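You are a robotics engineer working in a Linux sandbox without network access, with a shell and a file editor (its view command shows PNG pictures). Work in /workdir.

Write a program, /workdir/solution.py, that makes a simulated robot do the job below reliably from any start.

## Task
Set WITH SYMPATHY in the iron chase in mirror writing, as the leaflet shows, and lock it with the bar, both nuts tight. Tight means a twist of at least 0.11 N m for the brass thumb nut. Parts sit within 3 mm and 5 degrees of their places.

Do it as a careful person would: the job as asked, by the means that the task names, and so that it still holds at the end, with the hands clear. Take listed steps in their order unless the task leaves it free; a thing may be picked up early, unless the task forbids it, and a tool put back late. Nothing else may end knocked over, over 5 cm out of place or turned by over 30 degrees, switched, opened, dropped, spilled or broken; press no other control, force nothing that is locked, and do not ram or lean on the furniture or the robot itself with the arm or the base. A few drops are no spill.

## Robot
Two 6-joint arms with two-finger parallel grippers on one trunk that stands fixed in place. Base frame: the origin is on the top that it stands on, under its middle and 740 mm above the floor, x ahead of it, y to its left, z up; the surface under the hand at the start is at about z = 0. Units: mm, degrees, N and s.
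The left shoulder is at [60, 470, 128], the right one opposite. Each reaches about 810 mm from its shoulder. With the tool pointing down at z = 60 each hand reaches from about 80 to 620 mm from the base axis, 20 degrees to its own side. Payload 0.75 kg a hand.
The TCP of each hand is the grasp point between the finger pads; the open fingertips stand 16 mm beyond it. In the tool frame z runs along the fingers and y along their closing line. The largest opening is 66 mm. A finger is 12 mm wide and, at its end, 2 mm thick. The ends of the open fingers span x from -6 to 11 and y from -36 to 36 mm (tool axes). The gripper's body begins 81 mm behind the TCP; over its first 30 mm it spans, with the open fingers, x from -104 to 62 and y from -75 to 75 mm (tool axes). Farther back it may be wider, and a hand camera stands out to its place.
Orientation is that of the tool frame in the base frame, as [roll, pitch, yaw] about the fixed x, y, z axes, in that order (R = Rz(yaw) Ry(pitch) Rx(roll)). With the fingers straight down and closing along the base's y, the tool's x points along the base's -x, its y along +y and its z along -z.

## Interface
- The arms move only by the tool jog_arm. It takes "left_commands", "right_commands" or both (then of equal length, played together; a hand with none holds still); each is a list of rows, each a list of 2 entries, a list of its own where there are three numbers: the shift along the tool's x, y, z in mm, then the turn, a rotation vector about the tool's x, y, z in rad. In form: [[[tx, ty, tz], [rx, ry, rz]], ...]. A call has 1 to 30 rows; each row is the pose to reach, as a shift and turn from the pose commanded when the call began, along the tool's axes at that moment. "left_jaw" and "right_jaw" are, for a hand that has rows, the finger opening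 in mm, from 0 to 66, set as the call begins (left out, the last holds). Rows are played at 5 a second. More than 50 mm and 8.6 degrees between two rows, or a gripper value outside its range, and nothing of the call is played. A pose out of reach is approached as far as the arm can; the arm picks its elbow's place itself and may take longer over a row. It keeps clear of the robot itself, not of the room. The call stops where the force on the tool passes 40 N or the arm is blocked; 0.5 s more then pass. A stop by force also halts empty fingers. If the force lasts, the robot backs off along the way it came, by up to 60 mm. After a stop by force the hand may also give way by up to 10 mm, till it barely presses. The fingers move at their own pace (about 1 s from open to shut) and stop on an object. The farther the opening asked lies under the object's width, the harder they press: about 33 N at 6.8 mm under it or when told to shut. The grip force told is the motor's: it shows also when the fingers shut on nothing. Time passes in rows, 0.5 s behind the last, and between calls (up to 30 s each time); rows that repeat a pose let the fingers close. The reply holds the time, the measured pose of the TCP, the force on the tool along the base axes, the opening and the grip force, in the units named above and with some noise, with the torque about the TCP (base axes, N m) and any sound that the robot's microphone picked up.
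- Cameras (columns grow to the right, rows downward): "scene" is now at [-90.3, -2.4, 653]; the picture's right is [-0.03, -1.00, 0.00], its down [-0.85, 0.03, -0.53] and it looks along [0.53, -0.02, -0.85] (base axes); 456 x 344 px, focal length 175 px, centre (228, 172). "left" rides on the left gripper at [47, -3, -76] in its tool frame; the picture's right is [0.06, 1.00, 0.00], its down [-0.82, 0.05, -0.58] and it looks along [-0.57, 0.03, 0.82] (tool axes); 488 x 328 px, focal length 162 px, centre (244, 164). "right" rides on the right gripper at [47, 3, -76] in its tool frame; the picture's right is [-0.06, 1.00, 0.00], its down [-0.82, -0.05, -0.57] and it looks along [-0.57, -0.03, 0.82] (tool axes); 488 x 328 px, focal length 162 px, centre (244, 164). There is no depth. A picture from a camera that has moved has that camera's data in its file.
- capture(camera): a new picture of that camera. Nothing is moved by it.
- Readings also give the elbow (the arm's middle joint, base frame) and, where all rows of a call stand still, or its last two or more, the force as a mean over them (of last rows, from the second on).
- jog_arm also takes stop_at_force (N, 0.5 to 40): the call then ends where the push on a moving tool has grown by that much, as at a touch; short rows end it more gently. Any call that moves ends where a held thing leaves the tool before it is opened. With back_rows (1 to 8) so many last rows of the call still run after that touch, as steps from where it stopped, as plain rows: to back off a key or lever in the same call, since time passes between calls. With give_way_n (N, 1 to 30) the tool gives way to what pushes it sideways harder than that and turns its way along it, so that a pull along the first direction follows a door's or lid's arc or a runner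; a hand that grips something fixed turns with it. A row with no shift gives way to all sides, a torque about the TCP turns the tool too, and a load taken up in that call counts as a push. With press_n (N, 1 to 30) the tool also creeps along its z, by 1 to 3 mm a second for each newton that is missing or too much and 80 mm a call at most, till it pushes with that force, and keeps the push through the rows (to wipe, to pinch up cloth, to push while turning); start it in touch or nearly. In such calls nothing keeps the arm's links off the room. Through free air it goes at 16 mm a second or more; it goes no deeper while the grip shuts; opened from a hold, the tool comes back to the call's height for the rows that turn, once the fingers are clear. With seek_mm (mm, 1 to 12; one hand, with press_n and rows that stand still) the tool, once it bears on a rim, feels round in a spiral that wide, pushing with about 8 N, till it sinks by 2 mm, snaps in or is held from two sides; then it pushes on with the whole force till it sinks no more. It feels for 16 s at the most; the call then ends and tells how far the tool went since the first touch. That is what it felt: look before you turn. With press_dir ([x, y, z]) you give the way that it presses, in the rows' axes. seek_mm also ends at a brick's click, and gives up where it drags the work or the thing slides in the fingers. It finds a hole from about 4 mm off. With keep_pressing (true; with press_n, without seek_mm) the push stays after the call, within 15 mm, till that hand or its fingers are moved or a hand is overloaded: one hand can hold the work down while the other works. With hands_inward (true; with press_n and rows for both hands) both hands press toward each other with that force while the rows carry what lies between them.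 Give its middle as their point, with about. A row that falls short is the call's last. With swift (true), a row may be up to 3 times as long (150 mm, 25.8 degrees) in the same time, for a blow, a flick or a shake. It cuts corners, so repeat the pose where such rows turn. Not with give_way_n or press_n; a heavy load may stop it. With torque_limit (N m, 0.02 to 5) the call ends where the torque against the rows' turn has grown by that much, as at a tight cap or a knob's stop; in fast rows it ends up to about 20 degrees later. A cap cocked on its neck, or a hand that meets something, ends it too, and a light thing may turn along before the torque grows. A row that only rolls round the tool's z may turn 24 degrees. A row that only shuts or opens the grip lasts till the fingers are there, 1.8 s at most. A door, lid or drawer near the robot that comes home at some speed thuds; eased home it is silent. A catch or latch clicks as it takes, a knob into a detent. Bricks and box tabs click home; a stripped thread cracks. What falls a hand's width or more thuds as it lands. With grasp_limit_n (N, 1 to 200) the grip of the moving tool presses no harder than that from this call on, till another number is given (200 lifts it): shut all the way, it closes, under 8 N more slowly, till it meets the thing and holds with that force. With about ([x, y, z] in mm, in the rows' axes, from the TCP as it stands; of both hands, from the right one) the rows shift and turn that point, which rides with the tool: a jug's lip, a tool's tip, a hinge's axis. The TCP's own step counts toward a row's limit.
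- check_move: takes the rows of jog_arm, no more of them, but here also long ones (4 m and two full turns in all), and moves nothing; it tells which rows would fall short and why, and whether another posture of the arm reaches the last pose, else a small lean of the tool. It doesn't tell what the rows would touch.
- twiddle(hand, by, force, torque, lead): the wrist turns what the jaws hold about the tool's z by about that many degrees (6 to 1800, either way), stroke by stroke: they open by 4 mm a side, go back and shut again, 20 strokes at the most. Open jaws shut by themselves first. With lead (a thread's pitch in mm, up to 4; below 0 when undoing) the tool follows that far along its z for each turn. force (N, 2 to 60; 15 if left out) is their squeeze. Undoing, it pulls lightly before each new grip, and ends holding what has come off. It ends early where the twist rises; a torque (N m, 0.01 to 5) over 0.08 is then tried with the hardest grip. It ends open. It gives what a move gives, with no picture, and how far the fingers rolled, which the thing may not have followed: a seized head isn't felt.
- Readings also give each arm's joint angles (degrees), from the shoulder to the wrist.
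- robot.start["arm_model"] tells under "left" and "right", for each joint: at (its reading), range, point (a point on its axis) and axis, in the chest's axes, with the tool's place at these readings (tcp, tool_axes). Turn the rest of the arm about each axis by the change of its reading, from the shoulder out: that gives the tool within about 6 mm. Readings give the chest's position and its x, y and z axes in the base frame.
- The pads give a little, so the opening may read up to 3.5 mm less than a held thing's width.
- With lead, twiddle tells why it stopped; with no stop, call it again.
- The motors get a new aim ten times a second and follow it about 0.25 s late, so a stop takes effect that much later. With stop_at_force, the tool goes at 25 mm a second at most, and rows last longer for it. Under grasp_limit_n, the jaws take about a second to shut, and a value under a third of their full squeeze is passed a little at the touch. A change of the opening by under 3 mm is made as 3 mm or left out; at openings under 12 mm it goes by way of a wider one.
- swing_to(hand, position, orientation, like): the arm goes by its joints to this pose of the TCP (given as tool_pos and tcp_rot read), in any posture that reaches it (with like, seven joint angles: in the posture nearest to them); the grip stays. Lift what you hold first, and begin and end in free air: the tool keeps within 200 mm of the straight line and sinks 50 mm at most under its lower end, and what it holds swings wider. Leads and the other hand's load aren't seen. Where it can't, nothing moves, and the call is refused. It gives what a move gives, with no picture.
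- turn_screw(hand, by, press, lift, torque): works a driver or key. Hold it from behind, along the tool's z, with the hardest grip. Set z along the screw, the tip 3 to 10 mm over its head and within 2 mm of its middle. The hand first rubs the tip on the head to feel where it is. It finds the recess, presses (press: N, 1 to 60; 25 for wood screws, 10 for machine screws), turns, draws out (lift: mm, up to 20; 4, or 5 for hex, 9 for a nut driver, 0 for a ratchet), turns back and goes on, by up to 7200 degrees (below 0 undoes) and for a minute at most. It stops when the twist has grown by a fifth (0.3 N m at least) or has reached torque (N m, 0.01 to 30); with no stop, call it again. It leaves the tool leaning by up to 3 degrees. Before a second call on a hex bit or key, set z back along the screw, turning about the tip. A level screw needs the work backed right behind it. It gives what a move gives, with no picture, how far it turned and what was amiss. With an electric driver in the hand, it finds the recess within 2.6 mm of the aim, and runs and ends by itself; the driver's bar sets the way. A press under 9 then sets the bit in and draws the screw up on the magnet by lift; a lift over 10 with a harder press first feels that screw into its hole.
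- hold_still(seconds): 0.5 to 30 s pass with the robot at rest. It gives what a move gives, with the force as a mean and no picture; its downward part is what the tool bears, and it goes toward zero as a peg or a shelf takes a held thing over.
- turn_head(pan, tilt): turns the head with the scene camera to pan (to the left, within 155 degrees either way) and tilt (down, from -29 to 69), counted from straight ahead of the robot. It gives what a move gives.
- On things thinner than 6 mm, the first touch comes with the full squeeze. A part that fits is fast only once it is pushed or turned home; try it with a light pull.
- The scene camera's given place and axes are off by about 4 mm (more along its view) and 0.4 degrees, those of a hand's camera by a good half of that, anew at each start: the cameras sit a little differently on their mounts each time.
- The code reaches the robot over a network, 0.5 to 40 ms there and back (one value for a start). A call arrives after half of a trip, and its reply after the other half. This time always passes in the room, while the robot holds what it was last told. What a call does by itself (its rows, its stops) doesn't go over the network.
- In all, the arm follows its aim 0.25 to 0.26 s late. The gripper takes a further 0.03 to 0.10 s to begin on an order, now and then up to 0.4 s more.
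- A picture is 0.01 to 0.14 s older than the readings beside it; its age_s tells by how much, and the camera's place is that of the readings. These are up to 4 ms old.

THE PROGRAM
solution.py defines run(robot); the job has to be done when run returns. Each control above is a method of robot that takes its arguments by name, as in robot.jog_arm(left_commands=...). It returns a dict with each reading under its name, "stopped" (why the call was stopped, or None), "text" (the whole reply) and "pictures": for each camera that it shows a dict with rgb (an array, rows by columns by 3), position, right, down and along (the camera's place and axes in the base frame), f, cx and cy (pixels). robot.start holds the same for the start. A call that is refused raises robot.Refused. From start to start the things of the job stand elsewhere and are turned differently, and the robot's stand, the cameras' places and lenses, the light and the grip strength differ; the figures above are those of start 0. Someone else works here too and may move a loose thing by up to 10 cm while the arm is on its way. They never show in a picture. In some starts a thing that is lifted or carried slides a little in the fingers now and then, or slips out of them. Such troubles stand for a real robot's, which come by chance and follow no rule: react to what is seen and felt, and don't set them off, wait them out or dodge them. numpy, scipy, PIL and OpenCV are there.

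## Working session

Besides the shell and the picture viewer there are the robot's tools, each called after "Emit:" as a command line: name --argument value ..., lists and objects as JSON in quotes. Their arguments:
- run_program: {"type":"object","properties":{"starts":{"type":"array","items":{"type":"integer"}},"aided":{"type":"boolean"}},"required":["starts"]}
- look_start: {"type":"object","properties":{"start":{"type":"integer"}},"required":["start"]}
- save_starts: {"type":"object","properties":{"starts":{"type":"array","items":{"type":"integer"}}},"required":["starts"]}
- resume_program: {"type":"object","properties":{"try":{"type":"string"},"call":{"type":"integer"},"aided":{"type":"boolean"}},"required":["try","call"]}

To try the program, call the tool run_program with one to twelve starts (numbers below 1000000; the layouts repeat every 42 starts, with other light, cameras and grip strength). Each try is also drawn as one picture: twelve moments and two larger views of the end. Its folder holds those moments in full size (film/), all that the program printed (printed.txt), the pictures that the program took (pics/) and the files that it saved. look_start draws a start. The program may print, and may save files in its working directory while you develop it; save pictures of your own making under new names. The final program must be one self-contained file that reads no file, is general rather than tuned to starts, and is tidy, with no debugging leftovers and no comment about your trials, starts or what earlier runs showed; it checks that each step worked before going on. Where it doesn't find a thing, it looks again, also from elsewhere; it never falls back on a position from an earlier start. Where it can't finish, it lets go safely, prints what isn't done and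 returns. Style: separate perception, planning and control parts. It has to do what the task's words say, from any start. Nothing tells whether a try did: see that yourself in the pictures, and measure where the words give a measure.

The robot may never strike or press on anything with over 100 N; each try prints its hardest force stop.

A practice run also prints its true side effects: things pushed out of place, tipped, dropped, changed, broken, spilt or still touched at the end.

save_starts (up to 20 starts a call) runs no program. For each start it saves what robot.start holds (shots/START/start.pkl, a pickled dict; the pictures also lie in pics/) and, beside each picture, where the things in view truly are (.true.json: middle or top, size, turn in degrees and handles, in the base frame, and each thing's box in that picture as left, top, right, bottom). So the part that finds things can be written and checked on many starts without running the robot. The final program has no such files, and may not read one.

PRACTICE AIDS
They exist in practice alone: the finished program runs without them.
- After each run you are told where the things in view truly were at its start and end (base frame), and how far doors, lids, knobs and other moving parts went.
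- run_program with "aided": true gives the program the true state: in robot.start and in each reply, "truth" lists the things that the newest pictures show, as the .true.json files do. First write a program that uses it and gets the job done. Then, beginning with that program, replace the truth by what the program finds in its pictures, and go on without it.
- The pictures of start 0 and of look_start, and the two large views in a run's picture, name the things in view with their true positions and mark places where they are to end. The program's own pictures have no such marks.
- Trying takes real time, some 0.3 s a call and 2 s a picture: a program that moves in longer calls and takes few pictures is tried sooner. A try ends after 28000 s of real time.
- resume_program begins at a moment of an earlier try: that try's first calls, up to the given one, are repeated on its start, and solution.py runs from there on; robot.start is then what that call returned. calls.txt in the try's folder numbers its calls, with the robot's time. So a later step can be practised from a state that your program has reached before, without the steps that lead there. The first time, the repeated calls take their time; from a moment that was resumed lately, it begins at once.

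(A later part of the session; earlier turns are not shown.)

```bash
cd /workdir; cat src/40_* src/50_*
```

```text
# ======================================================================================================
# Perception: the parts
# ======================================================================================================

RANDOM = np.random.default_rng(0)
CUBE_TURNS = Rotation.create_group('O').as_matrix().round()


def screened(eye, points, solids):
    """Which of the points lie behind one of the solids, seen from the eye."""
    if not len(solids) or not len(points):
        return np.zeros(len(points), bool)
    frames, halves = np.array([frame for frame, _ in solids]), np.array([half - 0.6 for _, half in solids])[:, None]
    start = (eye - frames[:, None, :3, 3]) @ frames[:, :3, :3]
    pace = 1 / ((points - eye) @ frames[:, :3, :3] + 1e-9)
    first, second = (-halves - start) * pace, (halves - start) * pace
    enter, leave = np.minimum(first, second).max(-1), np.maximum(first, second).min(-1)
    return ((enter < leave) & (enter < 1) & (leave > 0)).any(0)


def views_of(views, points, count):
    """The views that show most of these points, and show them largest."""
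    merit = [(view.labels_at(points) != HIDDEN).mean() / np.linalg.norm(points.mean(0) - view.frame[:3, 3]) ** 2
             for view in views]
    return [views[index] for index in np.argsort(merit)[::-1][:count] if merit[index] > 1 / 600 ** 2]


def visible_edges(view, edges, frame, solids):
    toward = unit(apply(inverse(frame), view.frame[:3, 3]) - edges[:, :3])
    facing = np.minimum((edges[:, 6:9] * toward).sum(1), (edges[:, 9:12] * toward).sum(1))
    edges = edges[facing > edges[:, 18]]
    points = apply(frame, edges[:, :3])
    return edges[(view.labels_at(points) != HIDDEN) & ~screened(view.frame[:3, 3], points, solids)]


def find_edges(view, edges, frame, reach):
    """Searches across each edge's image. Returns the normals, the offsets found, their clarity and weight."""
    points = apply(frame, edges[:, :3])
    pixels = view.project(points)
    along = 10 * (view.project(points + 0.1 * edges[:, 3:6] @ frame[:3, :3].T) - pixels)
    outward = view.project(points + 0.1 * edges[:, 12:15] @ frame[:3, :3].T) - pixels
    tangent = unit(along)
    normal = tangent[:, ::-1] * (1, -1)
    normal *= np.where((normal * outward).sum(1, keepdims=True) < 0, -1, 1)
    offsets = np.arange(-reach - 1.5, reach + 1.6, 0.5)
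    profile = 0
    for aside in (-0.8, 0, 0.8):
        at = ((pixels + aside * tangent - 0.5)[:, None] + normal[:, None] * offsets[:, None]).astype(np.float32)
        profile = profile + cv2.remap(view.rgb, at, None, cv2.INTER_CUBIC, borderMode=cv2.BORDER_REPLICATE) / 3
    step = (profile[:, :-4] - profile[:, 4:]) * view.balance
    size = np.linalg.norm(step, axis=-1)
    clarity = size / np.sqrt(profile[:, 2:-2].mean(-1) + 20)
    peak = (size[:, 1:-1] >= size[:, :-2]) & (size[:, 1:-1] > size[:, 2:])
    tinted = (step[:, 1:-1] * edges[:, None, 15:18]).sum(-1) >= -0.03 * size[:, 1:-1]
    merit = np.sqrt(clarity[:, 1:-1]) * peak * tinted / (1 + (offsets[3:-3] / reach) ** 2)
    each, best = np.arange(len(edges)), merit.argmax(1) + 1
    before, top, after = (size[each, best + k] for k in (-1, 0, 1))
    found = offsets[best + 2] + 0.25 * np.clip((after - before) / np.maximum(2 * top - before - after, 1e-6), -1, 1)
    clarity = np.clip(clarity[each, best] / 1.2, 0, 1) ** 2 * (merit.max(1) > 0)
    return normal, (pixels * normal).sum(1) + found, clarity, np.minimum(np.linalg.norm(along, axis=1) / 3, 1)


def fit_edges(part, views, solids, reaches, spread=(5, 5, 5, 0.2, 0.2, 0.2), axes=np.eye(3)):
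    """Moves a part till its edges lie on those in the views; spread tells how far, along and about the axes."""
    start, axes = part.frame, np.kron(np.eye(2), axes)
    prior = axes @ np.diag(np.array(spread, float) ** -2) @ axes.T
    own = part.solids() if len(part.shape.boxes) > 1 else []
    shown = [(view, visible_edges(view, part.shape.edges, start, solids + own)) for view in views]
    shown = [(view, edges) for view, edges in shown if len(edges)]
    part.match = part.gain = part.support = 0.0
    if not shown:
        return part
    local = np.vstack([edges[:, :3] for _, edges in shown])
    cameras = np.concatenate([np.tile(view.frame, (len(edges), 1, 1)) for view, edges in shown])
    lenses = np.vstack([np.tile(view.lens, (len(edges), 1)) for view, edges in shown])
    for reach in reaches:
        normal, target, clarity, weight = map(np.concatenate, zip(*[
            find_edges(view, edges, part.frame, reach) for view, edges in shown]))
        plane = np.c_[normal * lenses[:, :1], (normal * lenses[:, 1:]).sum(1) - target]
        plane = np.einsum('nij,nj->ni', cameras[:, :3, :3], plane)
        for width in (reach / 2, reach / 3, reach / 4):
            points = apply(part.frame, local)
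            sight = points - cameras[:, :3, 3]
            slope = plane / (sight * cameras[:, :3, 2]).sum(1, keepdims=True)
            error, slope = (slope * sight).sum(1), np.c_[slope, np.cross(points - part.centre, slope)]
            trust = weight * clarity / (1 + (error / width) ** 2) ** 2
            information = slope.T @ (slope * trust[:, None])
            pull = prior @ difference(start, part.frame) - slope.T @ (trust * error)
            part.frame = nudged(part.frame, np.linalg.solve(information + prior, pull))
    matched = weight * clarity / (1 + (error / 0.7) ** 4)
    part.support, part.information = weight.sum(), information
    part.match, part.gain = matched.sum() / (part.support + 3), matched.sum() - 0.4 * part.support
    return part


def box_rotations(boxes):
    tilts = Rotation.from_rotvec(np.c_[boxes[:, 4:6], np.zeros(len(boxes))])
    return (tilts * Rotation.from_rotvec(boxes[:, 3:4] * UP)).as_matrix()


class Silhouettes:
    """Rates boxes (x, y, foot, yaw, two tilts, half size) by the area of one colour that their images cover."""

    SIGNS = lattice(*[(-1, 1)] * 3)
    # Each face's corners, in the order in which they run round it as seen from outside.
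    FACES = np.array([[0, 1, 3, 2], [0, 4, 5, 1], [0, 2, 6, 4], [4, 6, 7, 5], [2, 3, 7, 6], [1, 5, 7, 3]])
    EDGES = np.array([pair for pair in itertools.combinations(range(8), 2) if pair[0] ^ pair[1] in (1, 2, 4)])

    def __init__(self, views, worth, place):
        self.views, self.sums = views, []
        for view in views:
            sums = np.cumsum(cv2.GaussianBlur(np.float32(worth)[view.labels], (0, 0), 1), axis=1)
            sums -= sums[:, int(np.clip(view.project(place)[0], 0, sums.shape[1] - 1)), None]
            sight = place - view.frame[:3, 3]
            self.sums.append(sums * np.float32(150 * (sight @ view.frame[:3, 2]) ** 3 / (sight @ sight) / view.lens[0] ** 2))
        rounds = [set(zip(face, np.roll(face, -1))) for face in self.FACES]
        self.sense = np.array([[((b, a) in sides) - ((a, b) in sides) for a, b in self.EDGES] for sides in rounds])

    def rate(self, boxes):
        rotations, halves = box_rotations(boxes), boxes[:, 6:]
        centres = boxes[:, :3] + (np.abs(rotations[:, 2]) * halves).sum(1, keepdims=True) * UP
        corners = centres[:, None] + (self.SIGNS * halves[:, None]) @ rotations.transpose(0, 2, 1)
        count = 6 if halves.max() < 30 else 16
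        places, total = ((np.arange(count) + 0.5) / count)[:, None], 0
        for view, sums in zip(self.views, self.sums):
            eye = np.einsum('nj,nji->ni', view.frame[:3, 3] - centres, rotations)
            outline = np.c_[eye < -halves, eye > halves] @ self.sense
            pixels = view.project(corners)
            start, run = pixels[:, self.EDGES[:, 0]], pixels[:, self.EDGES[:, 1]] - pixels[:, self.EDGES[:, 0]]
            at = np.clip(start[:, :, None] + run[:, :, None] * places - (1, 0.5), -9, 999).astype(np.float32)
            values = cv2.remap(sums, at.reshape(len(boxes), -1, 2), None, cv2.INTER_LINEAR, borderMode=cv2.BORDER_REPLICATE)
            area = (values.reshape(len(boxes), 12, count).mean(2) * run[..., 1] * outline).sum(1)
            total = total + area * (((corners - view.frame[:3, 3]) @ view.frame[:3, 2]).min(1) > 20)
        return total / len(self.views)

    def search(self, boxes, spread, penalty=lambda boxes: 0, rounds=14):
        for index in range(rounds + 1):
            best = boxes[np.argsort(penalty(boxes) - self.rate(boxes))[:10]]
            steps = RANDOM.normal(size=(110, 9)) * (RANDOM.random((110, 9)) < 0.6) * spread * 0.84 ** index
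            boxes = np.vstack([best, best[RANDOM.integers(len(best), size=110)] + steps])
        box = best[:1]
        rotation, half = box_rotations(box)[0], box[0, 6:]
        return pose(rotation, box[0, :3] + np.abs(rotation[2]) @ half * UP), half


def block_misfit(boxes):
    """How far the sizes of boxes are from that of any block."""
    halves = boxes[:, 6:][:, list(itertools.permutations(range(3)))]
    return 4 * ((halves - np.clip(halves, (5.8, 14.9, 10.5), (22.2, 14.9, 11))) ** 2).sum(2).min(1)


def ink_on_face(views, frame, solids):
    """How much of each square millimetre of a block's glyph face looks inked, and how well it is seen."""
    points = apply(frame, lattice(np.arange(48) - 23.5, np.arange(32) - 15.5, [BLOCK_HEIGHT / 2 - 1]))
    ink, weight = np.zeros((2, len(points)))
    for view in views:
        sight = view.frame[:3, 3] - apply(frame, UP * BLOCK_HEIGHT / 2)
        facing = unit(sight) @ frame[:3, 2]
        if facing > 0.25:
            seen = np.nonzero(view.labels_at(points) == WOOD)[0]
            seen = seen[~screened(view.frame[:3, 3], points[seen], solids)]
            sharpness = (facing * 150 / np.linalg.norm(sight)) ** 2
            ink[seen] += sharpness * np.clip(1 - view.labels_at(points[seen], view.yellow) / 42, 0, 1)
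            weight[seen] += sharpness
    return ink / (weight + 1e-9), weight / (weight + 0.3)


def read_block(views, frame, half, solids, count=4):
    """The likeliest blocks to fill a box, by its size and the glyph seen on one of its faces."""
    ranked = []
    for rotation in CUBE_TURNS:
        size, turned = np.abs(rotation.T @ half), frame @ pose(rotation)
        misfits = {shape: 3 * ((size - shape.half + 0.8 * UP) ** 2).sum() for shape in BLOCKS.values()}
        if min(misfits.values()) < 45:
            turned = turned @ shift(z=0.8)
            ink, weight = ink_on_face(views, turned, solids)
            ranked += [(misfit - weight @ (shape.ink * (2 * ink - shape.ink)) + 0.01 * lean(turned), shape, turned)
                       for shape, misfit in misfits.items()]
    return [Part(shape, turned) for _, shape, turned in sorted(ranked, key=lambda entry: entry[0])[:count]]


def occupancy(views, points, colours):
    """For each point, the share of its views that show each of the colours there, and how many views it has."""
    votes, seen = np.zeros((len(colours), len(points))), np.zeros(len(points))
    for view in views:
        sight = view.frame[:3, 3] - points
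        steep = np.nonzero(sight[:, 2] > 0.5 * np.linalg.norm(sight, axis=1))[0]
        labels = view.labels_at(points[steep])
        seen[steep] += labels != HIDDEN
        votes[:, steep] += labels == np.array(colours)[:, None]
    return votes / np.maximum(seen, 1), seen


def footprint_fits(cells, half, pitch):
    """For each cell, how well a part's footprint there fits the occupied cells, and at which yaw."""
    reach = int(np.hypot(*half[:2]) / pitch) + 3
    offsets = lattice(*[np.arange(-reach, reach + 1) * pitch] * 2)
    yaws = np.arange(0, np.pi, 4 * DEG) if half.max() > 30 else [0]
    fits = []
    for yaw in yaws:
        beyond = (np.abs(offsets @ rz(yaw)[:2, :2]) - half[:2]).max(1).reshape(2 * reach + 1, -1)
        inside, around = beyond <= 0, (beyond > 4) & (beyond < 12)
        kernel = inside / inside.sum() - (0.7 if half.max() > 30 else 0.3) * around / around.sum()
        fits.append(cv2.filter2D(cells, -1, np.float32(kernel), borderType=cv2.BORDER_CONSTANT))
    return np.max(fits, 0), np.array(yaws)[np.argmax(fits, 0)]


class Bench:
    """The parts as last seen."""

    PITCH = 4.0
    WORTH = {WOOD: (0, -1, -1, -1, 1, -0.3), BRASS: (0, -0.6, -1, -1, -0.2, 1), STEEL: (0, -1, 0, 1, 0, 0)}

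    def __init__(self):
        self.parts = []

    def of(self, shape):
        return [part for part in self.parts if part.shape is shape]

    @property
    def chase(self):
        return self.of(CHASE)[0]

    def solids(self, centre, radius, but=None):
        near = [part for part in self.parts if part is not but
                and np.linalg.norm(part.centre - centre) < radius + np.linalg.norm(part.shape.half)]
        return [MAT_SOLID] + [solid for part in near for solid in part.solids()]

    def around(self, part, but=None):
        return self.solids(part.centre, np.linalg.norm(part.shape.half) + 25, but or part)

    def level(self, places, chase=True):
        """The height of the table, the mat or the chase's floor at these places."""
        height = MAT_TOP * (np.abs(places[..., :2]) < MAT_HALF + 1).all(-1)
        for part in self.of(CHASE) * chase:
            inside = (np.abs((places[..., :2] - part.centre[:2]) @ part.frame[:2, :2]) < CHASE_HALF[:2]).all(-1)
            height = np.where(inside, part.centre[2] + CHASE_FLOOR, height)
        return height

    def fit(self, part, views, reaches=(4, 2.5, 1.5), but=None):
        """Fits a part to the views: lying flat if it seems to, else freely."""
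        solids = self.around(part, but)
        fit_edges(part, views, solids, reaches, (3, 3, 1.5, 0.04, 0.04, 0.2) if part.flat else (4, 4, 4, 0.2, 0.2, 0.2))
        if part.shape in (STRIP, BAR):
            rolls = [part.frame @ pose(ry(angle * DEG)) for angle in range(0, 360, 90 if part.shape is STRIP else 180)]
            part.frame = min(rolls, key=lean)
        axis = np.abs(part.frame[2, :3]).argmax()
        upright = part.frame[:3, axis] * np.sign(part.frame[2, axis])
        gap = self.level(part.centre, part.shape is not CHASE) + part.shape.half[axis] - part.centre[2]
        part.flat, part.views = False, views
        if np.delete(np.abs(part.frame[2, :3]) * part.shape.half, axis).max() < 2.5 and abs(gap) < 3:
            flat = Part(part.shape, nudged(part.frame, np.r_[gap * UP, np.cross(upright, UP)]))
            fit_edges(flat, views, solids, (2, 1.5), (3, 3, 1e-3, 1e-5, 1e-5, 0.2))
            if flat.match > 0.85 * part.match:
                part.frame, part.match, part.gain, part.flat = flat.frame, flat.match, flat.gain, True
        part.sure = part.match > 0.55
        return part

    def track(self, part, view, reaches=(4, 2.5, 1.5)):
        """Fits a part to a new view, starting from where it was. Returns how far off that was, None if it isn't there."""
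        spread = (3, 3, 1e-3, 1e-5, 1e-5, 0.1) if part.flat else (2.5, 2.5, 1.2, 0.05, 0.05, 0.1)
        found = fit_edges(Part(part.shape, part.frame), [view], self.around(part), reaches, spread)
        self.last = found  #dev
        if found.match < 0.5:
            return None
        moved = np.linalg.norm(apply(found.frame, part.shape.corners) - apply(part.frame, part.shape.corners), axis=1).max()
        self.move(part, found.frame)
        part.views = part.views[-7:] * int(moved < 2.5) + [view]
        return moved

    def move(self, part, frame):
        """Gives a part a new pose; the chase takes along what is set in it."""
        for other in self.parts if part.shape is CHASE else ():
            if other.set:
                other.frame = frame @ inverse(part.frame) @ other.frame
        part.frame = frame

    def best_block(self, views, frame, half, but=None):
        solids = self.solids(frame[:3, 3], 50, but)
        choices = [self.fit(choice, views, but=but) for choice in read_block(views, frame, half, solids)]
        if not choices:
            return None
        block = max(choices, key=lambda part: part.gain)
        (ink, weight), glyph = ink_on_face(views, block.frame, solids), block.shape.ink
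        block.sure = block.sure and weight @ (glyph * (2 * ink - glyph)) > 0.5 * glyph @ glyph
        return block

    def find_block(self, views, place):
        silhouettes = Silhouettes(views, self.WORTH[WOOD], place)
        boxes = np.r_[place[:2], self.level(place), 0, 0, 0, 13, 13, 12] + RANDOM.uniform(-1, 1, (400, 9)) * (
            7, 7, 0, np.pi / 4, 0, 0, 7, 7, 4)
        spread = np.array([3, 3, 0, 0.2, 0, 0, 2, 2, 2])
        found = [self.best_block(views, *silhouettes.search(boxes, spread, block_misfit))]
        for _ in range(2):
            if found[-1] is None or found[-1].match < 0.6:
                boxes[:, 2:6] = RANDOM.uniform(-1, 1, (400, 4)) * (8, np.pi, 0.6, 0.6) + (5, 0, 0, 0)
                spread[2:6] = 3, 0.25, 0.25, 0.25
                found.append(self.best_block(views, *silhouettes.search(boxes, spread, block_misfit, 20)))
        return max(filter(None, found), key=lambda part: part.gain, default=None)

    def _find_other(self, shape, views, place, yaw):
        box = np.r_[place[:2], self.level(place, shape is not CHASE), yaw, 0, 0, shape.half]
        spread = np.array([3, 3, 0, 0.03, 0, 0, 0, 0, 0])
        if shape is NUT:
            box[2], box[6:] = box[2] + 12, (10, 10, 4.5)
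        frame, _ = Silhouettes(views, self.WORTH[shape.colour], place).search(box[None], spread, rounds=8)
        if shape is NUT:
            frame = shift(*frame[:2, 3], box[2] - 12 + NUT_HALF[2])
        frames = [frame, frame @ pose(rz(np.pi))][:2 if shape is CHASE else 1]
        return max((self.fit(Part(shape, frame), views) for frame in frames), key=lambda part: part.gain)

    def discover(self, views, low, high):
        """Adds the parts that the views show between two corners and that aren't known yet."""
        axes = [np.arange(a, b, self.PITCH) for a, b in zip(low, high)]
        places, size = lattice(*axes, [0.0]), [len(axis) for axis in axes]
        colours, ground = (STEEL, WOOD, BRASS), self.level(places, False)[:, None]
        shares = [occupancy(views, places + (ground + height) * UP, colours) for height in (5, 12, 19)]
        maps = np.max([np.clip(share * 2 - 1, 0, 1) * np.minimum(seen / 2, 1) for share, seen in shares], 0)
        on_leaflet = (np.abs(apply(inverse(LEAFLET_SOLID[0]), places + 12 * UP)) < LEAFLET_SOLID[1]).all(1)
        maps = dict(zip(colours, np.float32(maps * ~on_leaflet)))

        def covered(part, margin):
            local = apply(inverse(part.frame), places + part.centre[2] * UP)
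            return (np.abs(local) < part.shape.half + margin).all(1)

        for shape, count in ((CHASE, 1), (BAR, 1), (NUT, 2), (STRIP, 2), (None, 14)):
            cells = maps[shape.colour if shape else WOOD]
            for part in self.parts:
                cells[covered(part, 5) & (part.shape is not CHASE or shape is BAR)] = 0
            fits, yaws = footprint_fits(cells.reshape(size), shape.half if shape else np.ones(3) * 8, self.PITCH)
            fits, yaws = fits.ravel(), yaws.ravel()
            for _ in range(count + 4 if shape else 30):
                index = fits.argmax()
                if fits[index] < 0.35 or shape and len(self.of(shape)) >= count:
                    break
                place = places[index] + (ground[index] + 12) * UP
                outline = apply(pose(rz(yaws[index]), place), (shape or NUT).corners)
                chosen = views_of(views, np.vstack([outline, place]), 7)
                part = chosen and (self._find_other(shape, chosen, place, yaws[index]) if shape
                                   else self.find_block(chosen, place))
                fits[np.linalg.norm(places - places[index], axis=1) < (30 if shape else 12)] = 0
                say('   seed', shape and shape.name, place, part and desc(part))  #dev
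                if part and part.match > 0.35 and not any(
                        other.shape is not CHASE and (np.abs(apply(inverse(other.frame), part.centre)) < other.shape.half + 3).all()
                        for other in self.parts):
                    self.parts.append(part)
                    fits[covered(part, 7)] = 0


# ======================================================================================================
# Planning
# ======================================================================================================

class Chain:
    """An arm's nominal kinematics: waist, shoulder, elbow, forearm roll, wrist pitch and wrist roll."""

    def __init__(self, model, chest):
        points = np.array(model['point']) + chest
        tool = pose(np.array(model['tool_axes']).T, np.array(model['tcp']) + chest)
        self.shoulder = points[1]
        self.lengths = np.linalg.norm(np.diff([points[1], points[3], points[5], tool[:3, 3]], axis=0), axis=1)
        self.start = pose(Rotation.from_matrix(tool[:3, :3]).as_matrix(), tool[:3, 3])
        self.limits = np.delete(model['range'], 2, axis=0).T * DEG
        self.limits[:, 1:3] += (self.solve(self.start) - np.delete(model['at'], 2) * DEG)[1:3]

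    def links(self, joints):
        """The tool's pose, and each joint's axis and pivot."""
        waist = rz(joints[0])
        upper = waist @ ry(joints[1])
        fore = upper @ ry(joints[2])
        wrist = fore @ rz(joints[3]) @ ry(joints[4])
        elbow = self.shoulder + self.lengths[0] * upper[:, 2]
        centre = elbow + self.lengths[1] * fore[:, 2]
        return (pose(wrist @ rz(joints[5]), centre + self.lengths[2] * wrist[:, 2]),
                np.array([UP, waist[:, 1], waist[:, 1], fore[:, 2], wrist[:, 1], wrist[:, 2]]),
                np.array([self.shoulder, self.shoulder, elbow, centre, centre, centre]))

    def forward(self, joints):
        return self.links(joints)[0]

    def solve(self, tools):
        """The postures for one or many tool poses; not a number where a pose is out of reach."""
        upper, fore, hand = self.lengths
        x, y, z = np.moveaxis(tools[..., :3, 3] - hand * tools[..., :3, 2] - self.shoulder, -1, 0)
        bend = (x * x + y * y + z * z - upper ** 2 - fore ** 2) / (2 * upper * fore)
        waist, elbow = np.arctan2(y, x), np.arccos(np.where(np.abs(bend) > 1, np.nan, bend))
        shoulder = np.arctan2(np.hypot(x, y), z) - np.arctan2(fore * np.sin(elbow), upper + fore * bend)
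        first, second, third = np.moveaxis(tools[..., :3, :3], -2, 0)
        for_waist, for_pitch = waist[..., None], (shoulder + elbow)[..., None]
        ahead = np.cos(for_waist) * first + np.sin(for_waist) * second
        aside = np.cos(for_waist) * second - np.sin(for_waist) * first
        under = np.cos(for_pitch) * ahead - np.sin(for_pitch) * third
        along = np.sin(for_pitch) * ahead + np.cos(for_pitch) * third
        return np.stack([waist, shoulder, elbow, np.arctan2(aside[..., 2], under[..., 2]),
                         np.arccos(np.clip(along[..., 2], -1, 1)), np.arctan2(along[..., 1], -along[..., 0])], -1)

    def slack(self, joints):
        """How far postures are from the joints' limits, a stretched elbow and a straight wrist."""
        low = np.maximum(self.limits[0], np.array([-120, -180, 12, -100, 12, -180]) * DEG)
        high = np.minimum(self.limits[1], np.array([120, 180, 180, 100, 180, 180]) * DEG)
        return np.nan_to_num(np.minimum(joints - low, high - joints).min(-1), nan=-np.pi)
```

```bash
cd /workdir; cat src/60_* src/70_*
```

```text
SAFE_HEIGHT = 60.0
NEVER = np.inf
NUT_HOLD = pose(ry(np.pi), (NUT_HALF[2] - 15 + TIP[2]) * UP)
Grasp = collections.namedtuple('Grasp', 'hold width cost')
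Pick = collections.namedtuple('Pick', 'cost arm grasp opening')
Move = collections.namedtuple('Move', 'cost part pick target rest')


def box_points(low, high, spacing, radius):
    """Points on a box's surface, each with the room that it needs."""
    points = lattice(*[np.linspace(a, b, int(np.ceil((b - a) / spacing)) + 1) for a, b in zip(low, high)])
    points = points[(np.isclose(points, low) | np.isclose(points, high)).any(1)]
    return np.c_[points, np.full(len(points), radius)]


@functools.lru_cache
def hand_points(opening):
    """The fingers at an opening, and the rail, camera, bracket and wrist behind them, in tool axes."""
    half = opening / 2
    finger = [box_points((-1.25 - 0.36 * back, half + 0.1 * back, TIP[2] - back),
                         (8.85 + 0.3 * back, half + 2 + 0.45 * back, TIP[2] - back + 1e-3), 4 + back / 4, back / 25)
              for back in (0, 3, 6, 10, 15, 20, 26, 33, 41, 50, 62)]
    finger = np.vstack(finger + [box_points((-28, half + 8, -81), (29, half + 40, -47), 20, 4)])
    body = [((-25, -77, -110), (25, 77, -81)), ((25, -25, -100), (65, 25, -76)),
            ((-110, -30, -150), (-55, 30, -102)), ((-40, -50, -220), (40, 50, -110))]
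    return np.vstack([finger, finger * (1, -1, 1, 1)] + [box_points(low, high, 22, 6) for low, high in body])


def load_points(shape, held):
    points = box_points(-shape.half, shape.half, 12, 0)
    return np.c_[apply(held, points[:, :3]), points[:, 3]]


def clearance(tool, points, solids):
    """The least room between points that ride on the tool and the table or one of the solids."""
    places = apply(tool, points[:, :3])
    least, low, high = (places[:, 2] - points[:, 3]).min(), places.min(0) - 20, places.max(0) + 20
    for frame, half in solids:
        extent = np.abs(frame[:3, :3]) @ half
        if (frame[:3, 3] + extent > low).all() and (frame[:3, 3] - extent < high).all():
            beyond = np.abs((places - frame[:3, 3]) @ frame[:3, :3]) - half
            least = min(least, (np.linalg.norm(np.maximum(beyond, 0), axis=1) - points[:, 3]).min())
    return least


def grasp_at(tip, closing, approach, width, cost):
    return Grasp(pose(np.c_[np.cross(closing, approach), closing, approach], tip) @ shift(*-TIP), width, cost)


def shallow_grasps(shape, axis, top, depth, pitches):
    """Grasps from above whose fingertips reach just so deep, as the chase's walls allow no more."""
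    return [grasp_at((top - depth + 5 * abs(np.sin(pitch))) * UP, sign * np.eye(3)[axis],
                     turn(pitch * np.eye(3)[axis]) @ -UP, 2 * shape.half[axis], (pitch / (25 * DEG)) ** 2)
            for pitch in np.array(pitches) * DEG for sign in (-1, 1)]


def slid(grasps, distances):
    return [Grasp(shift(y=distance) @ hold, width, cost + abs(distance) / 20)
            for distance in distances for hold, width, cost in grasps]


@functools.lru_cache
def setting_grasps(shape):
    """The grasps in which a part can be put in its place."""
    if shape is NUT:
        return [Grasp(yaw @ NUT_HOLD @ shift(-1), 2 * NUT_HALF[0], 0) for yaw in symmetries(NUT)]
    if shape is BAR:
        return shallow_grasps(shape, 0, shape.half[2], 9, (0, -12, 12, -24, 24))
    if shape is STRIP:
        return slid(shallow_grasps(shape, 0, shape.half[2], 6, (0, -12, 12, -24, 24)), (0, -22, 22))
    return shallow_grasps(shape, 1, shape.half[2] - GLYPH_HEIGHT, 6.3, (0, -10, 10, -20, 20, -30, 30))


@functools.lru_cache
def carrying_grasps(shape):
    """Grasps through a part's middle from all round it."""
    if shape is NUT:
        closings, tip = [(rz(yaw)[:, 0], 2 * NUT_HALF[0], 0) for yaw in np.arange(0, 180, 30) * DEG], 3 * UP
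    else:
        axes = (0, 2) if shape in (STRIP, BAR) else (0, 1, 2)
        closings, tip = [(np.eye(3)[axis], 2 * shape.half[axis], axis == 2) for axis in axes], -UP
    grasps = [grasp_at(tip, sign * closing, turn(angle * closing) @ (np.eye(3)[0] if closing[2] else -UP), width, cost)
              for closing, width, cost in closings for sign in (-1, 1) for angle in np.arange(0, 360, 10) * DEG]
    return slid(grasps, (0, -35, 35, -70, 70)) if shape is STRIP else grasps


def backed_off(tools, height=SAFE_HEIGHT + 18):
    """The poses from which the tool comes in along its fingers, and from which its camera sees the goal."""
    tips = tools[..., 2, 3] + tools[..., 2, :3] @ TIP
    result = np.array(tools)
    result[..., :3, 3] -= tools[..., :3, 2] * 48
    result[..., 2, 3] += np.maximum(height - tips + 48 * tools[..., 2, 2], 0)
    return result


class Planner:
    """Chooses grasps, resting places, ways and viewpoints that the arms reach and that touch nothing."""

    def __init__(self, bench, arms, base):
        self.bench, self.arms, self.base = bench, arms, base
        self.failures = []
        self.fixtures = [MAT_SOLID, LEAFLET_SOLID, (base @ shift(z=300), np.array([50, 50, 300]))]
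        self.fixtures += [(shift(47, y, MAT_TOP + 4), np.array([3.5, 3.5, 4])) for y in (-152, 152)]
        for arm in arms:
            foot = base @ shift(*arm.chain.shoulder[:2])
            self.fixtures += [(foot @ pose(rz(yaw * DEG)), np.array([101, 42, 16])) for yaw in (0, 45, 90, 135)]
            self.fixtures += [(foot @ pose(rz(yaw * DEG)), np.array([58, 45, 160])) for yaw in (0, 60, 120)]

    def obstacles(self, *but):
        return self.fixtures + [solid for part in self.bench.parts if part not in but for solid in part.solids()]

    def strain(self, arm, tools):
        """What it costs an arm to work at these poses; infinite where it can't."""
        slack = np.minimum(arm.chain.slack(arm.solve(tools)), arm.chain.slack(arm.solve(backed_off(tools))))
        tilt = np.arccos(np.clip(-tools[..., 2, 2], -1, 1))
        wrist = tools[..., :2, 3] - 130 * tools[..., :2, 2]
        crowding = sum(np.exp((160 - np.linalg.norm(wrist - column[:2, 3], axis=-1)) / 30)
                       for column in (self.base, arm.calibration.shoulder))
        cost = 3 * np.exp(-np.maximum(slack, 0) / (7 * DEG)) + (tilt / (30 * DEG)) ** 2 + np.minimum(crowding, 5)
        for failed_arm, failed in self.failures:
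            if failed_arm is arm:
                apart = np.linalg.norm((tools - failed)[..., :3, :] * (40, 40, 40, 1), axis=(-2, -1))
                cost = cost + 3 * np.exp(-(apart / 25) ** 2)
        return np.where((slack > 2 * DEG) & (tilt < 52 * DEG), cost, NEVER)

    def _arc(self, arm, start, end, points):
        """Postures from one to another, lifted where the hand or its load would sink on the way."""
        postures = np.linspace(start, end, 2 + int(np.abs(end - start)[:5].max() / (6 * DEG) + abs(end - start)[5] / (20 * DEG)))
        tools = np.array([arm.tool_at(joints) for joints in postures])
        lowest = (tools[:, 2, :3] @ points[:, :3].T).min(1) + tools[:, 2, 3]
        tools[1:-1, 2, 3] += np.maximum(min(SAFE_HEIGHT + 15, max(lowest[0], lowest[-1], SAFE_HEIGHT)) - lowest[1:-1], 0)
        return list(arm.solve(tools[1:]))

    def route(self, arm, start, goal, load=None, carried=None, before=(), after=()):
        """A free way from a posture to a tool pose, or None; the robot is asked about the whole trip."""
        points = hand_points(66) if load is None else np.vstack([hand_points(50), load])
        solids, end = self.obstacles(carried), arm.solve(goal)
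        ends = [arm.tool_at(start), goal]
        raised = [shift(z=max(150 - tool[2, 3], 0)) @ tool for tool in ends]
        central = [shift(x=np.clip(-10 - tool[0, 3], -110, 130)) @ tool for tool in raised]
        for vias in ([], raised, central, central[:1], central[1:]):
            stops = [start] + [arm.solve(tool) for tool in vias] + [end]
            if arm.chain.slack(np.array(stops[1:])).min() <= 0:
                continue
            path = [joints for a, b in zip(stops, stops[1:]) for joints in self._arc(arm, a, b, points)]
            if (arm.chain.slack(np.array(path)).min() > -4 * DEG
                    and all(clearance(arm.tool_at(joints), points, solids) > 3 for joints in path[:-1])
                    and arm.permits([*before, *path, *after])):
                return path
        return None

    def _pick(self, part, arm, grasp, cost):
        """The pick with the widest opening that leaves the fingers room, or None."""
        tool, solids = part.frame @ grasp.hold, self.obstacles(part)
        shut = clearance(tool, hand_points(round(grasp.width)), solids)
        for spare in (14, 9, 6) if shut > 1 else ():
            room = min(shut, clearance(tool, hand_points(round(grasp.width + spare)), solids))
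            if room > (1 if spare == 6 else min(shut - 0.5, 2.5)):
                return Pick(cost + 3 * np.exp(-room / 1.5) + (14 - spare) / 10, arm, grasp, round(grasp.width + spare))
        return None

    def _picks(self, part, grasps, extra=None):
        tools, picks = part.frame @ np.array([grasp.hold for grasp in grasps]), []
        for arm in self.arms:
            costs = self.strain(arm, tools) + [grasp.cost for grasp in grasps] + (extra[arm] if extra else 0)
            picks += [self._pick(part, arm, grasps[index], costs[index]) for index in np.nonzero(costs < NEVER)[0]]
        return sorted(filter(None, picks), key=lambda pick: pick.cost)

    def _workable(self, move):
        arm, hold = move.pick.arm, move.pick.grasp.hold
        take, leave = move.part.frame @ hold, move.target @ hold
        above, load = arm.solve(backed_off(take)), load_points(move.part.shape, inverse(hold))
        there = self.route(arm, arm.joints, backed_off(take), after=[arm.solve(take)])
        return there is not None and self.route(arm, above, shift(z=55) @ leave, load, move.part, there,
                                                [arm.solve(leave)]) is not None

    def _setting_costs(self, shape, goals):
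        """For each arm and setting grasp, the cheapest of the goals and its cost."""
        grasps = setting_grasps(shape)
        tools = np.array(goals)[:, None] @ np.array([grasp.hold for grasp in grasps])
        free = np.array([[clearance(tool, hand_points(40), self.fixtures) > 2 for tool in row] for row in tools])
        costs = {arm: np.where(free, self.strain(arm, tools), NEVER) for arm in self.arms}
        return grasps, {arm: cost.min(0) for arm, cost in costs.items()}, {arm: cost.argmin(0) for arm, cost in costs.items()}

    def direct(self, part, goals):
        """A move that takes a part straight to one of its goals, or None."""
        grasps, costs, best = self._setting_costs(part.shape, goals)
        for pick in self._picks(part, grasps, costs)[:8]:
            index = next(index for index, grasp in enumerate(grasps) if grasp is pick.grasp)
            move = Move(pick.cost, part, pick, goals[best[pick.arm][index]], None)
            if self._workable(move):
                return move
        return None

    def _free_spots(self, part):
        """Places on the mat with room round them, and a cost for how crowded each is."""
        spots = lattice(np.arange(-115.0, 116, 23), np.arange(-375.0, 376, 25), [MAT_TOP + 6])
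        room = (MAT_HALF + 25 - np.abs(spots[:, :2])).min(1)
        for frame, half in self.obstacles(part)[1:]:
            room = np.minimum(room, np.linalg.norm(np.maximum(np.abs(apply(inverse(frame), spots)) - half, 0), axis=1))
        return spots[room > 26] * (1, 1, 0), 4 * np.exp((26 - room[room > 26]) / 14)

    def _releases(self, part, picks, stance):
        """Ways to hold a part on or nearly on a face so that it settles there: cost, pick and its rotation."""
        half, releases = part.shape.half, []
        for pick in picks:
            closing = stance @ pick.grasp.hold[:3, 1]
            footing = 7 if part.shape is NUT else np.abs(np.cross(stance.T @ UP, pick.grasp.hold[:3, 1])) @ half
            steadiness = np.arctan2(footing, np.abs(stance[2]) @ half) - 15 * DEG
            for tilt in np.array([0, -10, 10, -20, 20] if footing < 30 else [0]) * DEG:
                rotation = turn(tilt * closing) @ stance
                slant = np.arccos(np.clip(-(rotation @ pick.grasp.hold[:3, 2])[2], -1, 1))
                if abs(tilt) <= max(steadiness, 0) and slant < 46 * DEG and abs(closing[2]) < 0.1:
                    releases.append((pick.cost + (tilt / (14 * DEG)) ** 2, slant, pick, rotation))
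        return releases

    def relay(self, part, goals=None):
        """A move that lays a part down elsewhere, upright if it can be, and best where it can then be set."""
        picks = self._picks(part, carrying_grasps(part.shape))
        spots, crowding = self._free_spots(part)
        yaws = np.arange(0, 360, 30) * DEG
        places = np.array([pose(rz(yaw), spot + MAT_TOP * UP) for spot in spots for yaw in yaws])
        ways = np.linalg.norm(places[:, :3, 3] - part.centre, axis=1)
        worth = np.repeat(crowding, len(yaws)) + ways / 400 + 2 * (ways < 30)
        if goals:
            grasps, costs, _ = self._setting_costs(part.shape, goals)
            tools = places[:, None] @ shift(z=part.shape.half[2]) @ np.array([grasp.hold for grasp in grasps])
            onward = [self.strain(arm, tools) + costs[arm] + [grasp.cost for grasp in grasps] for arm in self.arms]
            worth += np.minimum(np.min(onward, (0, 2)), 15) + np.linalg.norm(places[:, :3, 3] - goals[0][:3, 3], axis=1) / 400
        stances = [np.eye(3)] + [turned(angle) for turned in (ry, rx) for angle in (np.pi / 2, -np.pi / 2)] + [rx(np.pi)]
        for stance in stances[:1] if part.shape is STRIP else stances:
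            choices, rest = [], pose(stance, np.abs(stance[2]) @ part.shape.half * UP)
            for cost, _, pick, rotation in self._releases(part, picks, stance):
                release = pose(rotation, np.abs(rotation[2]) @ part.shape.half * UP)
                if part.shape is NUT and stance[2, 2] > 0.9:
                    release[2, 3] -= 5.8 * np.sin(lean(release))
                total = cost + worth + self.strain(pick.arm, places @ release @ pick.grasp.hold)
                choices += [(total[index], pick, places[index], release) for index in np.argsort(total)[:12]]
            solids, asked = self.obstacles(part), 0
            for cost, pick, place, release in sorted(choices, key=lambda choice: choice[0])[:400]:
                move = Move(cost, part, pick, place @ release, place @ rest)
                load = load_points(part.shape, np.eye(4))
                if (cost < NEVER and asked < 12
                        and clearance(move.target @ pick.grasp.hold, hand_points(round(pick.grasp.width + 10)), solids) > 1.5
                        and clearance(shift(z=3) @ move.target, load, solids[1:]) > 8):
                    asked += 1
                    if self._workable(move):
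                        return move
        return None

    def make_room(self, part):
        """A move that takes away a loose neighbour of a part that can't be gripped."""
        near = [other for other in self.bench.parts if other is not part and not other.set and other.shape is not CHASE]
        near.sort(key=lambda other: clearance(part.frame, load_points(part.shape, np.eye(4)), other.solids()))
        return next(filter(None, map(self.relay, near[:3])), None)

    def next_move(self, parts, goals):
        """The next move toward having one of the parts at a goal: straight there, by way of the mat, or of a neighbour."""
        for plan in (lambda part: self.direct(part, goals), lambda part: self.relay(part, goals), self.make_room):
            moves = list(filter(None, map(plan, parts)))
            if moves:
                return min(moves, key=lambda move: move.cost)
        return None

    def easiest(self, tools):
        """The arm and the one of these tool poses that suit each other best."""
        choices = [(cost + arm.parked + np.abs(arm.solve(tool) - arm.joints)[5] / 3, arm, tool)
                   for arm in self.arms for cost, tool in zip(self.strain(arm, np.array(tools)), tools) if cost < NEVER]
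        return min(choices, key=lambda choice: choice[0])[1:] if choices else None

    def viewpoints(self, points, normals, count, heights, tilts, pitch, seen=(), arms=None):
        """Picks arms and tool poses whose pictures together show these bits of surface best."""
        reach = 1.3 * max(heights)
        axes = [np.arange(low - reach, high + reach, pitch) for low, high in zip(points.min(0)[:2], points.max(0)[:2])]
        places = lattice(*axes, heights)
        places = places[(places[:, 0] > -230) & (places[:, 0] < 140)]
        rotations = [tool_down(yaw, tilt) for yaw in np.arange(0, 360, 30) * DEG for tilt in np.array(tilts) * DEG]
        tools = np.tile(np.array([pose(rotation) for rotation in rotations]), (len(places), 1, 1))
        tools[:, :3, 3] = np.repeat(places, len(rotations), axis=0)
        arms = arms or self.arms
        strains = np.array([self.strain(arm, tools) + 0.5 * arm.parked for arm in arms])
        usable = np.nonzero(strains.min(0) < 6)[0]
        usable = RANDOM.permutation(usable)[:int(1.2e6 / len(points))]
        tools, strain, takers = tools[usable], strains.min(0)[usable], strains.argmin(0)[usable]

        def shown(cameras):
            sight = np.float32(points)[None] - np.float32(cameras[:, None, :3, 3])
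            distance = np.linalg.norm(sight, axis=-1)
            x, y, z = np.moveaxis(sight @ np.float32(cameras[:, :3, :3]), -1, 0)
            free = (np.abs(x) < 1.3 * z) & (np.abs(y) < 0.9 * z) & ((y < -0.3 * z) | (np.abs(x) < 0.22 * z + 0.25 * np.maximum(y, 0)))
            facing = np.maximum(-(sight * np.float32(normals)).sum(-1) / distance, 0)
            return free * (facing * 150 / np.maximum(distance, 130)) ** 2

        showing = shown(tools @ np.array([arm.calibration.mount for arm in arms])[takers])
        need = np.exp(-1.5 * shown(np.array([view.frame for view in seen])).sum(0)) if seen else np.ones(len(points))
        showing, chosen, solids = 1 - np.exp(-1.5 * showing), [], self.obstacles()
        for _ in range(count):
            merit = showing @ np.float32(need) * np.exp(-strain / 12)
            for index in np.argsort(-merit)[:40]:
                arm, strain[index] = arms[takers[index]], NEVER
                if clearance(tools[index], hand_points(66), solids) > 12 and self.route(arm, arm.joints, tools[index]):
                    chosen.append((arm, tools[index]))
                    need = need * (1 - showing[index])
                    break
        return chosen


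# ======================================================================================================
# Control
# ======================================================================================================

class Trouble(Exception):
    """A step didn't go as planned."""


class Arm:
    """Moves one arm to true poses, allowing for its calibration and its joints' sag and friction."""

    def __init__(self, robot, name, base):
        self.robot, self.name = robot, name
        start, picture = robot.start, robot.start['pictures'][name]
        self.chain = Chain(start['arm_model'][name], start['chest position'])
        self.joints, self.opening = self.chain.solve(self.chain.start), start[name + '_opening']
        self.calibration = Calibration(self.chain, base, inverse(self.chain.start) @ reported_pose(picture),
                                       (picture['f'], picture['cx'], picture['cy']), self.joints)
        self.aim = self.joints.copy()
        self.bias = np.zeros(6)
        self.anchor = np.eye(4)
        self.reply = start
        self.in_step = self.parked = False
        self.load = self.held = None

    def tool_at(self, joints):
        return self.anchor @ self.calibration.tool(joints)

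    def tool(self):
        return self.tool_at(self.joints)

    def solve(self, tool):
        return self.calibration.joints(inverse(self.anchor) @ tool)

    def _read(self, reply):
        rotation = Rotation.from_euler('xyz', reply[self.name + '_tcp_rot'], degrees=True).as_matrix()
        joints = self.chain.solve(pose(rotation, reply[self.name + '_tool_pos']))
        self.joints = self.joints if np.isnan(joints).any() else joints
        self.opening, self.reply = reply[self.name + '_opening'], reply

    def _lag(self, joints, direction):
        """Where the joints come to rest, counted from their aim, after moving in these directions."""
        load = np.sin(joints[1])
        sag = np.array([0, 0.6 + 0.65 * load, 0.52, 0, -0.04, 0])
        friction = np.array([0.13, 0.44 + 0.47 * load, 0.38, 0.13, 0.19, 0.18])
        return (sag - direction * friction) * DEG + self.bias

    def resume_aim(self):
        """After a stop the commanded pose isn't known; this sets it anew where the arm stands."""
        aim = self.joints - self._lag(self.joints, 0)
        frame = self.chain.forward(aim)
        angles = Rotation.from_matrix(frame[:3, :3]).as_euler('xyz', degrees=True)
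        try:
            self._read(self.robot.swing_to(hand=self.name, position=frame[:3, 3].tolist(), orientation=angles.tolist(),
                                           like=self.reply[self.name + '_joint angles']))
            self.aim, self.in_step = aim, True
        except self.robot.Refused:
            pass

    def _rows(self, aims):
        """The rows for these aims; their turns run on past half a circle."""
        origin, rows, last = inverse(self.chain.forward(self.aim)), [], np.zeros(3)
        for aim in aims:
            step = origin @ self.chain.forward(aim)
            vector = turn_vector(step[:3, :3])
            last = min(vector, vector - 2 * np.pi * unit(vector), key=lambda choice: np.linalg.norm(choice - last))
            rows.append([step[:3, 3].tolist(), last.tolist()])
        return {self.name + '_commands': rows}

    def permits(self, path):
        """Asks the robot whether the arm stays clear of its own body on a path that comes near it."""
        if min(self.chain.links(joints)[2][-1, 0] for joints in path) > 290:
            return True
        some = [path[index] for index in np.unique(np.linspace(0, len(path) - 1, 29).round().astype(int))]
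        try:
            reply = self.robot.check_move(**self._rows([joints - self._lag(joints, 0) for joints in some]))
        except self.robot.Refused:
            return True
        return 'fall short' not in reply['text']

    def play(self, aims, **options):
        """Plays a list of joint aims as rows."""
        for first in range(0, len(aims), 30):
            batch = aims[first:first + 30]
            try:
                self._read(self.robot.jog_arm(**self._rows(batch), **options))
            except self.robot.Refused as refusal:
                raise Trouble(f'a move of the {self.name} arm was refused: {refusal}')
            self.aim = batch[-1]
            if self.reply['stopped'] or 'out of reach' in self.reply['text']:
                self.aim, self.in_step = self.joints, False
                raise Trouble(f"the {self.name} arm was stopped: {self.reply['stopped'] or 'out of reach'}")

    def follow(self, path, step=70.0, free=True, rest=0, **options):
        """Goes through the postures of a path, at most step mm a row, starting and ending gently."""
        corners = [self.joints] + list(path)
        dense = np.vstack([np.linspace(a, b, 10, endpoint=False) for a, b in zip(corners, corners[1:])] + [corners[-1]])
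        frames = [self.chain.forward(joints) for joints in dense]
        gaps = np.array([difference(b, a) for a, b in zip(frames, frames[1:])])
        lengths = np.maximum(np.linalg.norm(gaps[:, :3], axis=1), 230 * np.linalg.norm(gaps[:, 3:], axis=1))
        along = np.r_[0, np.cumsum(lengths + 1e-6)]
        count = int(np.ceil(along[-1] / step + 0.8))
        speeds = np.minimum(1, np.minimum(np.arange(1, count + 1) * 0.6, np.arange(count, 0, -1) * 0.4))
        marks = np.cumsum(speeds) / speeds.sum() * along[-1]
        postures = np.array([np.interp(marks, along, column) for column in dense.T]).T
        direction, aims = np.zeros(6), []
        for before, after in zip([self.joints] + list(postures), postures):
            direction = np.clip(direction + (after - before) / (0.08 * DEG), -1, 1)
            aims.append(after - self._lag(after, direction))
        self.play(aims + aims[-1:] * rest, swift=step > 22, **options)
        if free:
            moved = np.abs(direction) > 0.9
            self.bias += 0.3 * moved * np.clip(self.joints - postures[-1], -0.5 * DEG, 0.5 * DEG)

    def line(self, target):
        """The postures along the straight way from the tool's pose to a target."""
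        start = self.tool()
        gap = difference(target, start)
        count = 1 + int(max(np.linalg.norm(gap[:3]) / 15, np.linalg.norm(gap[3:]) / (8 * DEG)))
        path = [self.solve(nudged(start, gap * i / count)) for i in range(1, count + 1)]
        if self.chain.slack(np.array(path)).min() < -6 * DEG:
            raise Trouble(f'the {self.name} arm cannot reach that far')
        return path

    def reach(self, target, step=20.0, **options):
        self.follow(self.line(target), step, **options)

    def creep(self, target, step=5.0):
        """A slow straight move that may end in touch with something."""
        self.reach(target, step, free=False, stop_at_force=22)

    def miss(self, target, lever=60.0):
        gap = difference(target, self.tool())
        return max(np.linalg.norm(gap[:3]), lever * np.linalg.norm(gap[3:]))

    def settle(self, target, tolerance, tries=8):
        """Closes in on a near pose: joints that are well off are made to slip, the others to creep."""
        goal = self.solve(target)
        for _ in range(tries):
            if np.isnan(goal).any() or self.miss(target) < tolerance:
                break
            before = self.joints
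            error = goal - before
            push = np.clip(error / (0.1 * DEG), -1, 1)
            kick = goal - self._lag(goal, push)
            self.play([kick, kick, goal - self._lag(goal, 0)])
            self.bias += 0.4 * (np.abs(push) == 1) * np.clip(self.joints - goal, -0.3 * DEG, 0.3 * DEG)
        return self.miss(target)

    def hold(self, rows=1, **options):
        self.play([self.aim] * rows, **options)

    def set_jaw(self, width, rows=1, **options):
        self.hold(rows, **{self.name + '_jaw': float(np.clip(width, 0, 66))}, **options)

    def twiddle(self, **options):
        try:
            self._read(self.robot.twiddle(hand=self.name, **options))
        except self.robot.Refused as refusal:
            raise Trouble(f'turning was refused: {refusal}')
        self.aim, self.in_step, reply = self.joints, False, self.reply
        self.resume_aim()
        return reply

    def look(self):
        """Takes a hand picture; where the mat places it, that also corrects the tool's pose nearby."""
        picture = self.robot.capture(camera=self.name)['pictures'][self.name]
        view = self.calibration.locate(picture, self.opening, self.load is None)
        self.joints = view.joints
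        self.anchor = view.frame @ inverse(self.calibration.tool(view.joints) @ self.calibration.mount)
        if self.load:
            self.load.frame = self.tool() @ self.held
        self.robot.note('view', hand=self.name, frame=view.frame, lens=view.lens, located=view.located, kind=KIND[0], mount=self.calibration.mount, opening=self.opening)  #dev
        return view
```

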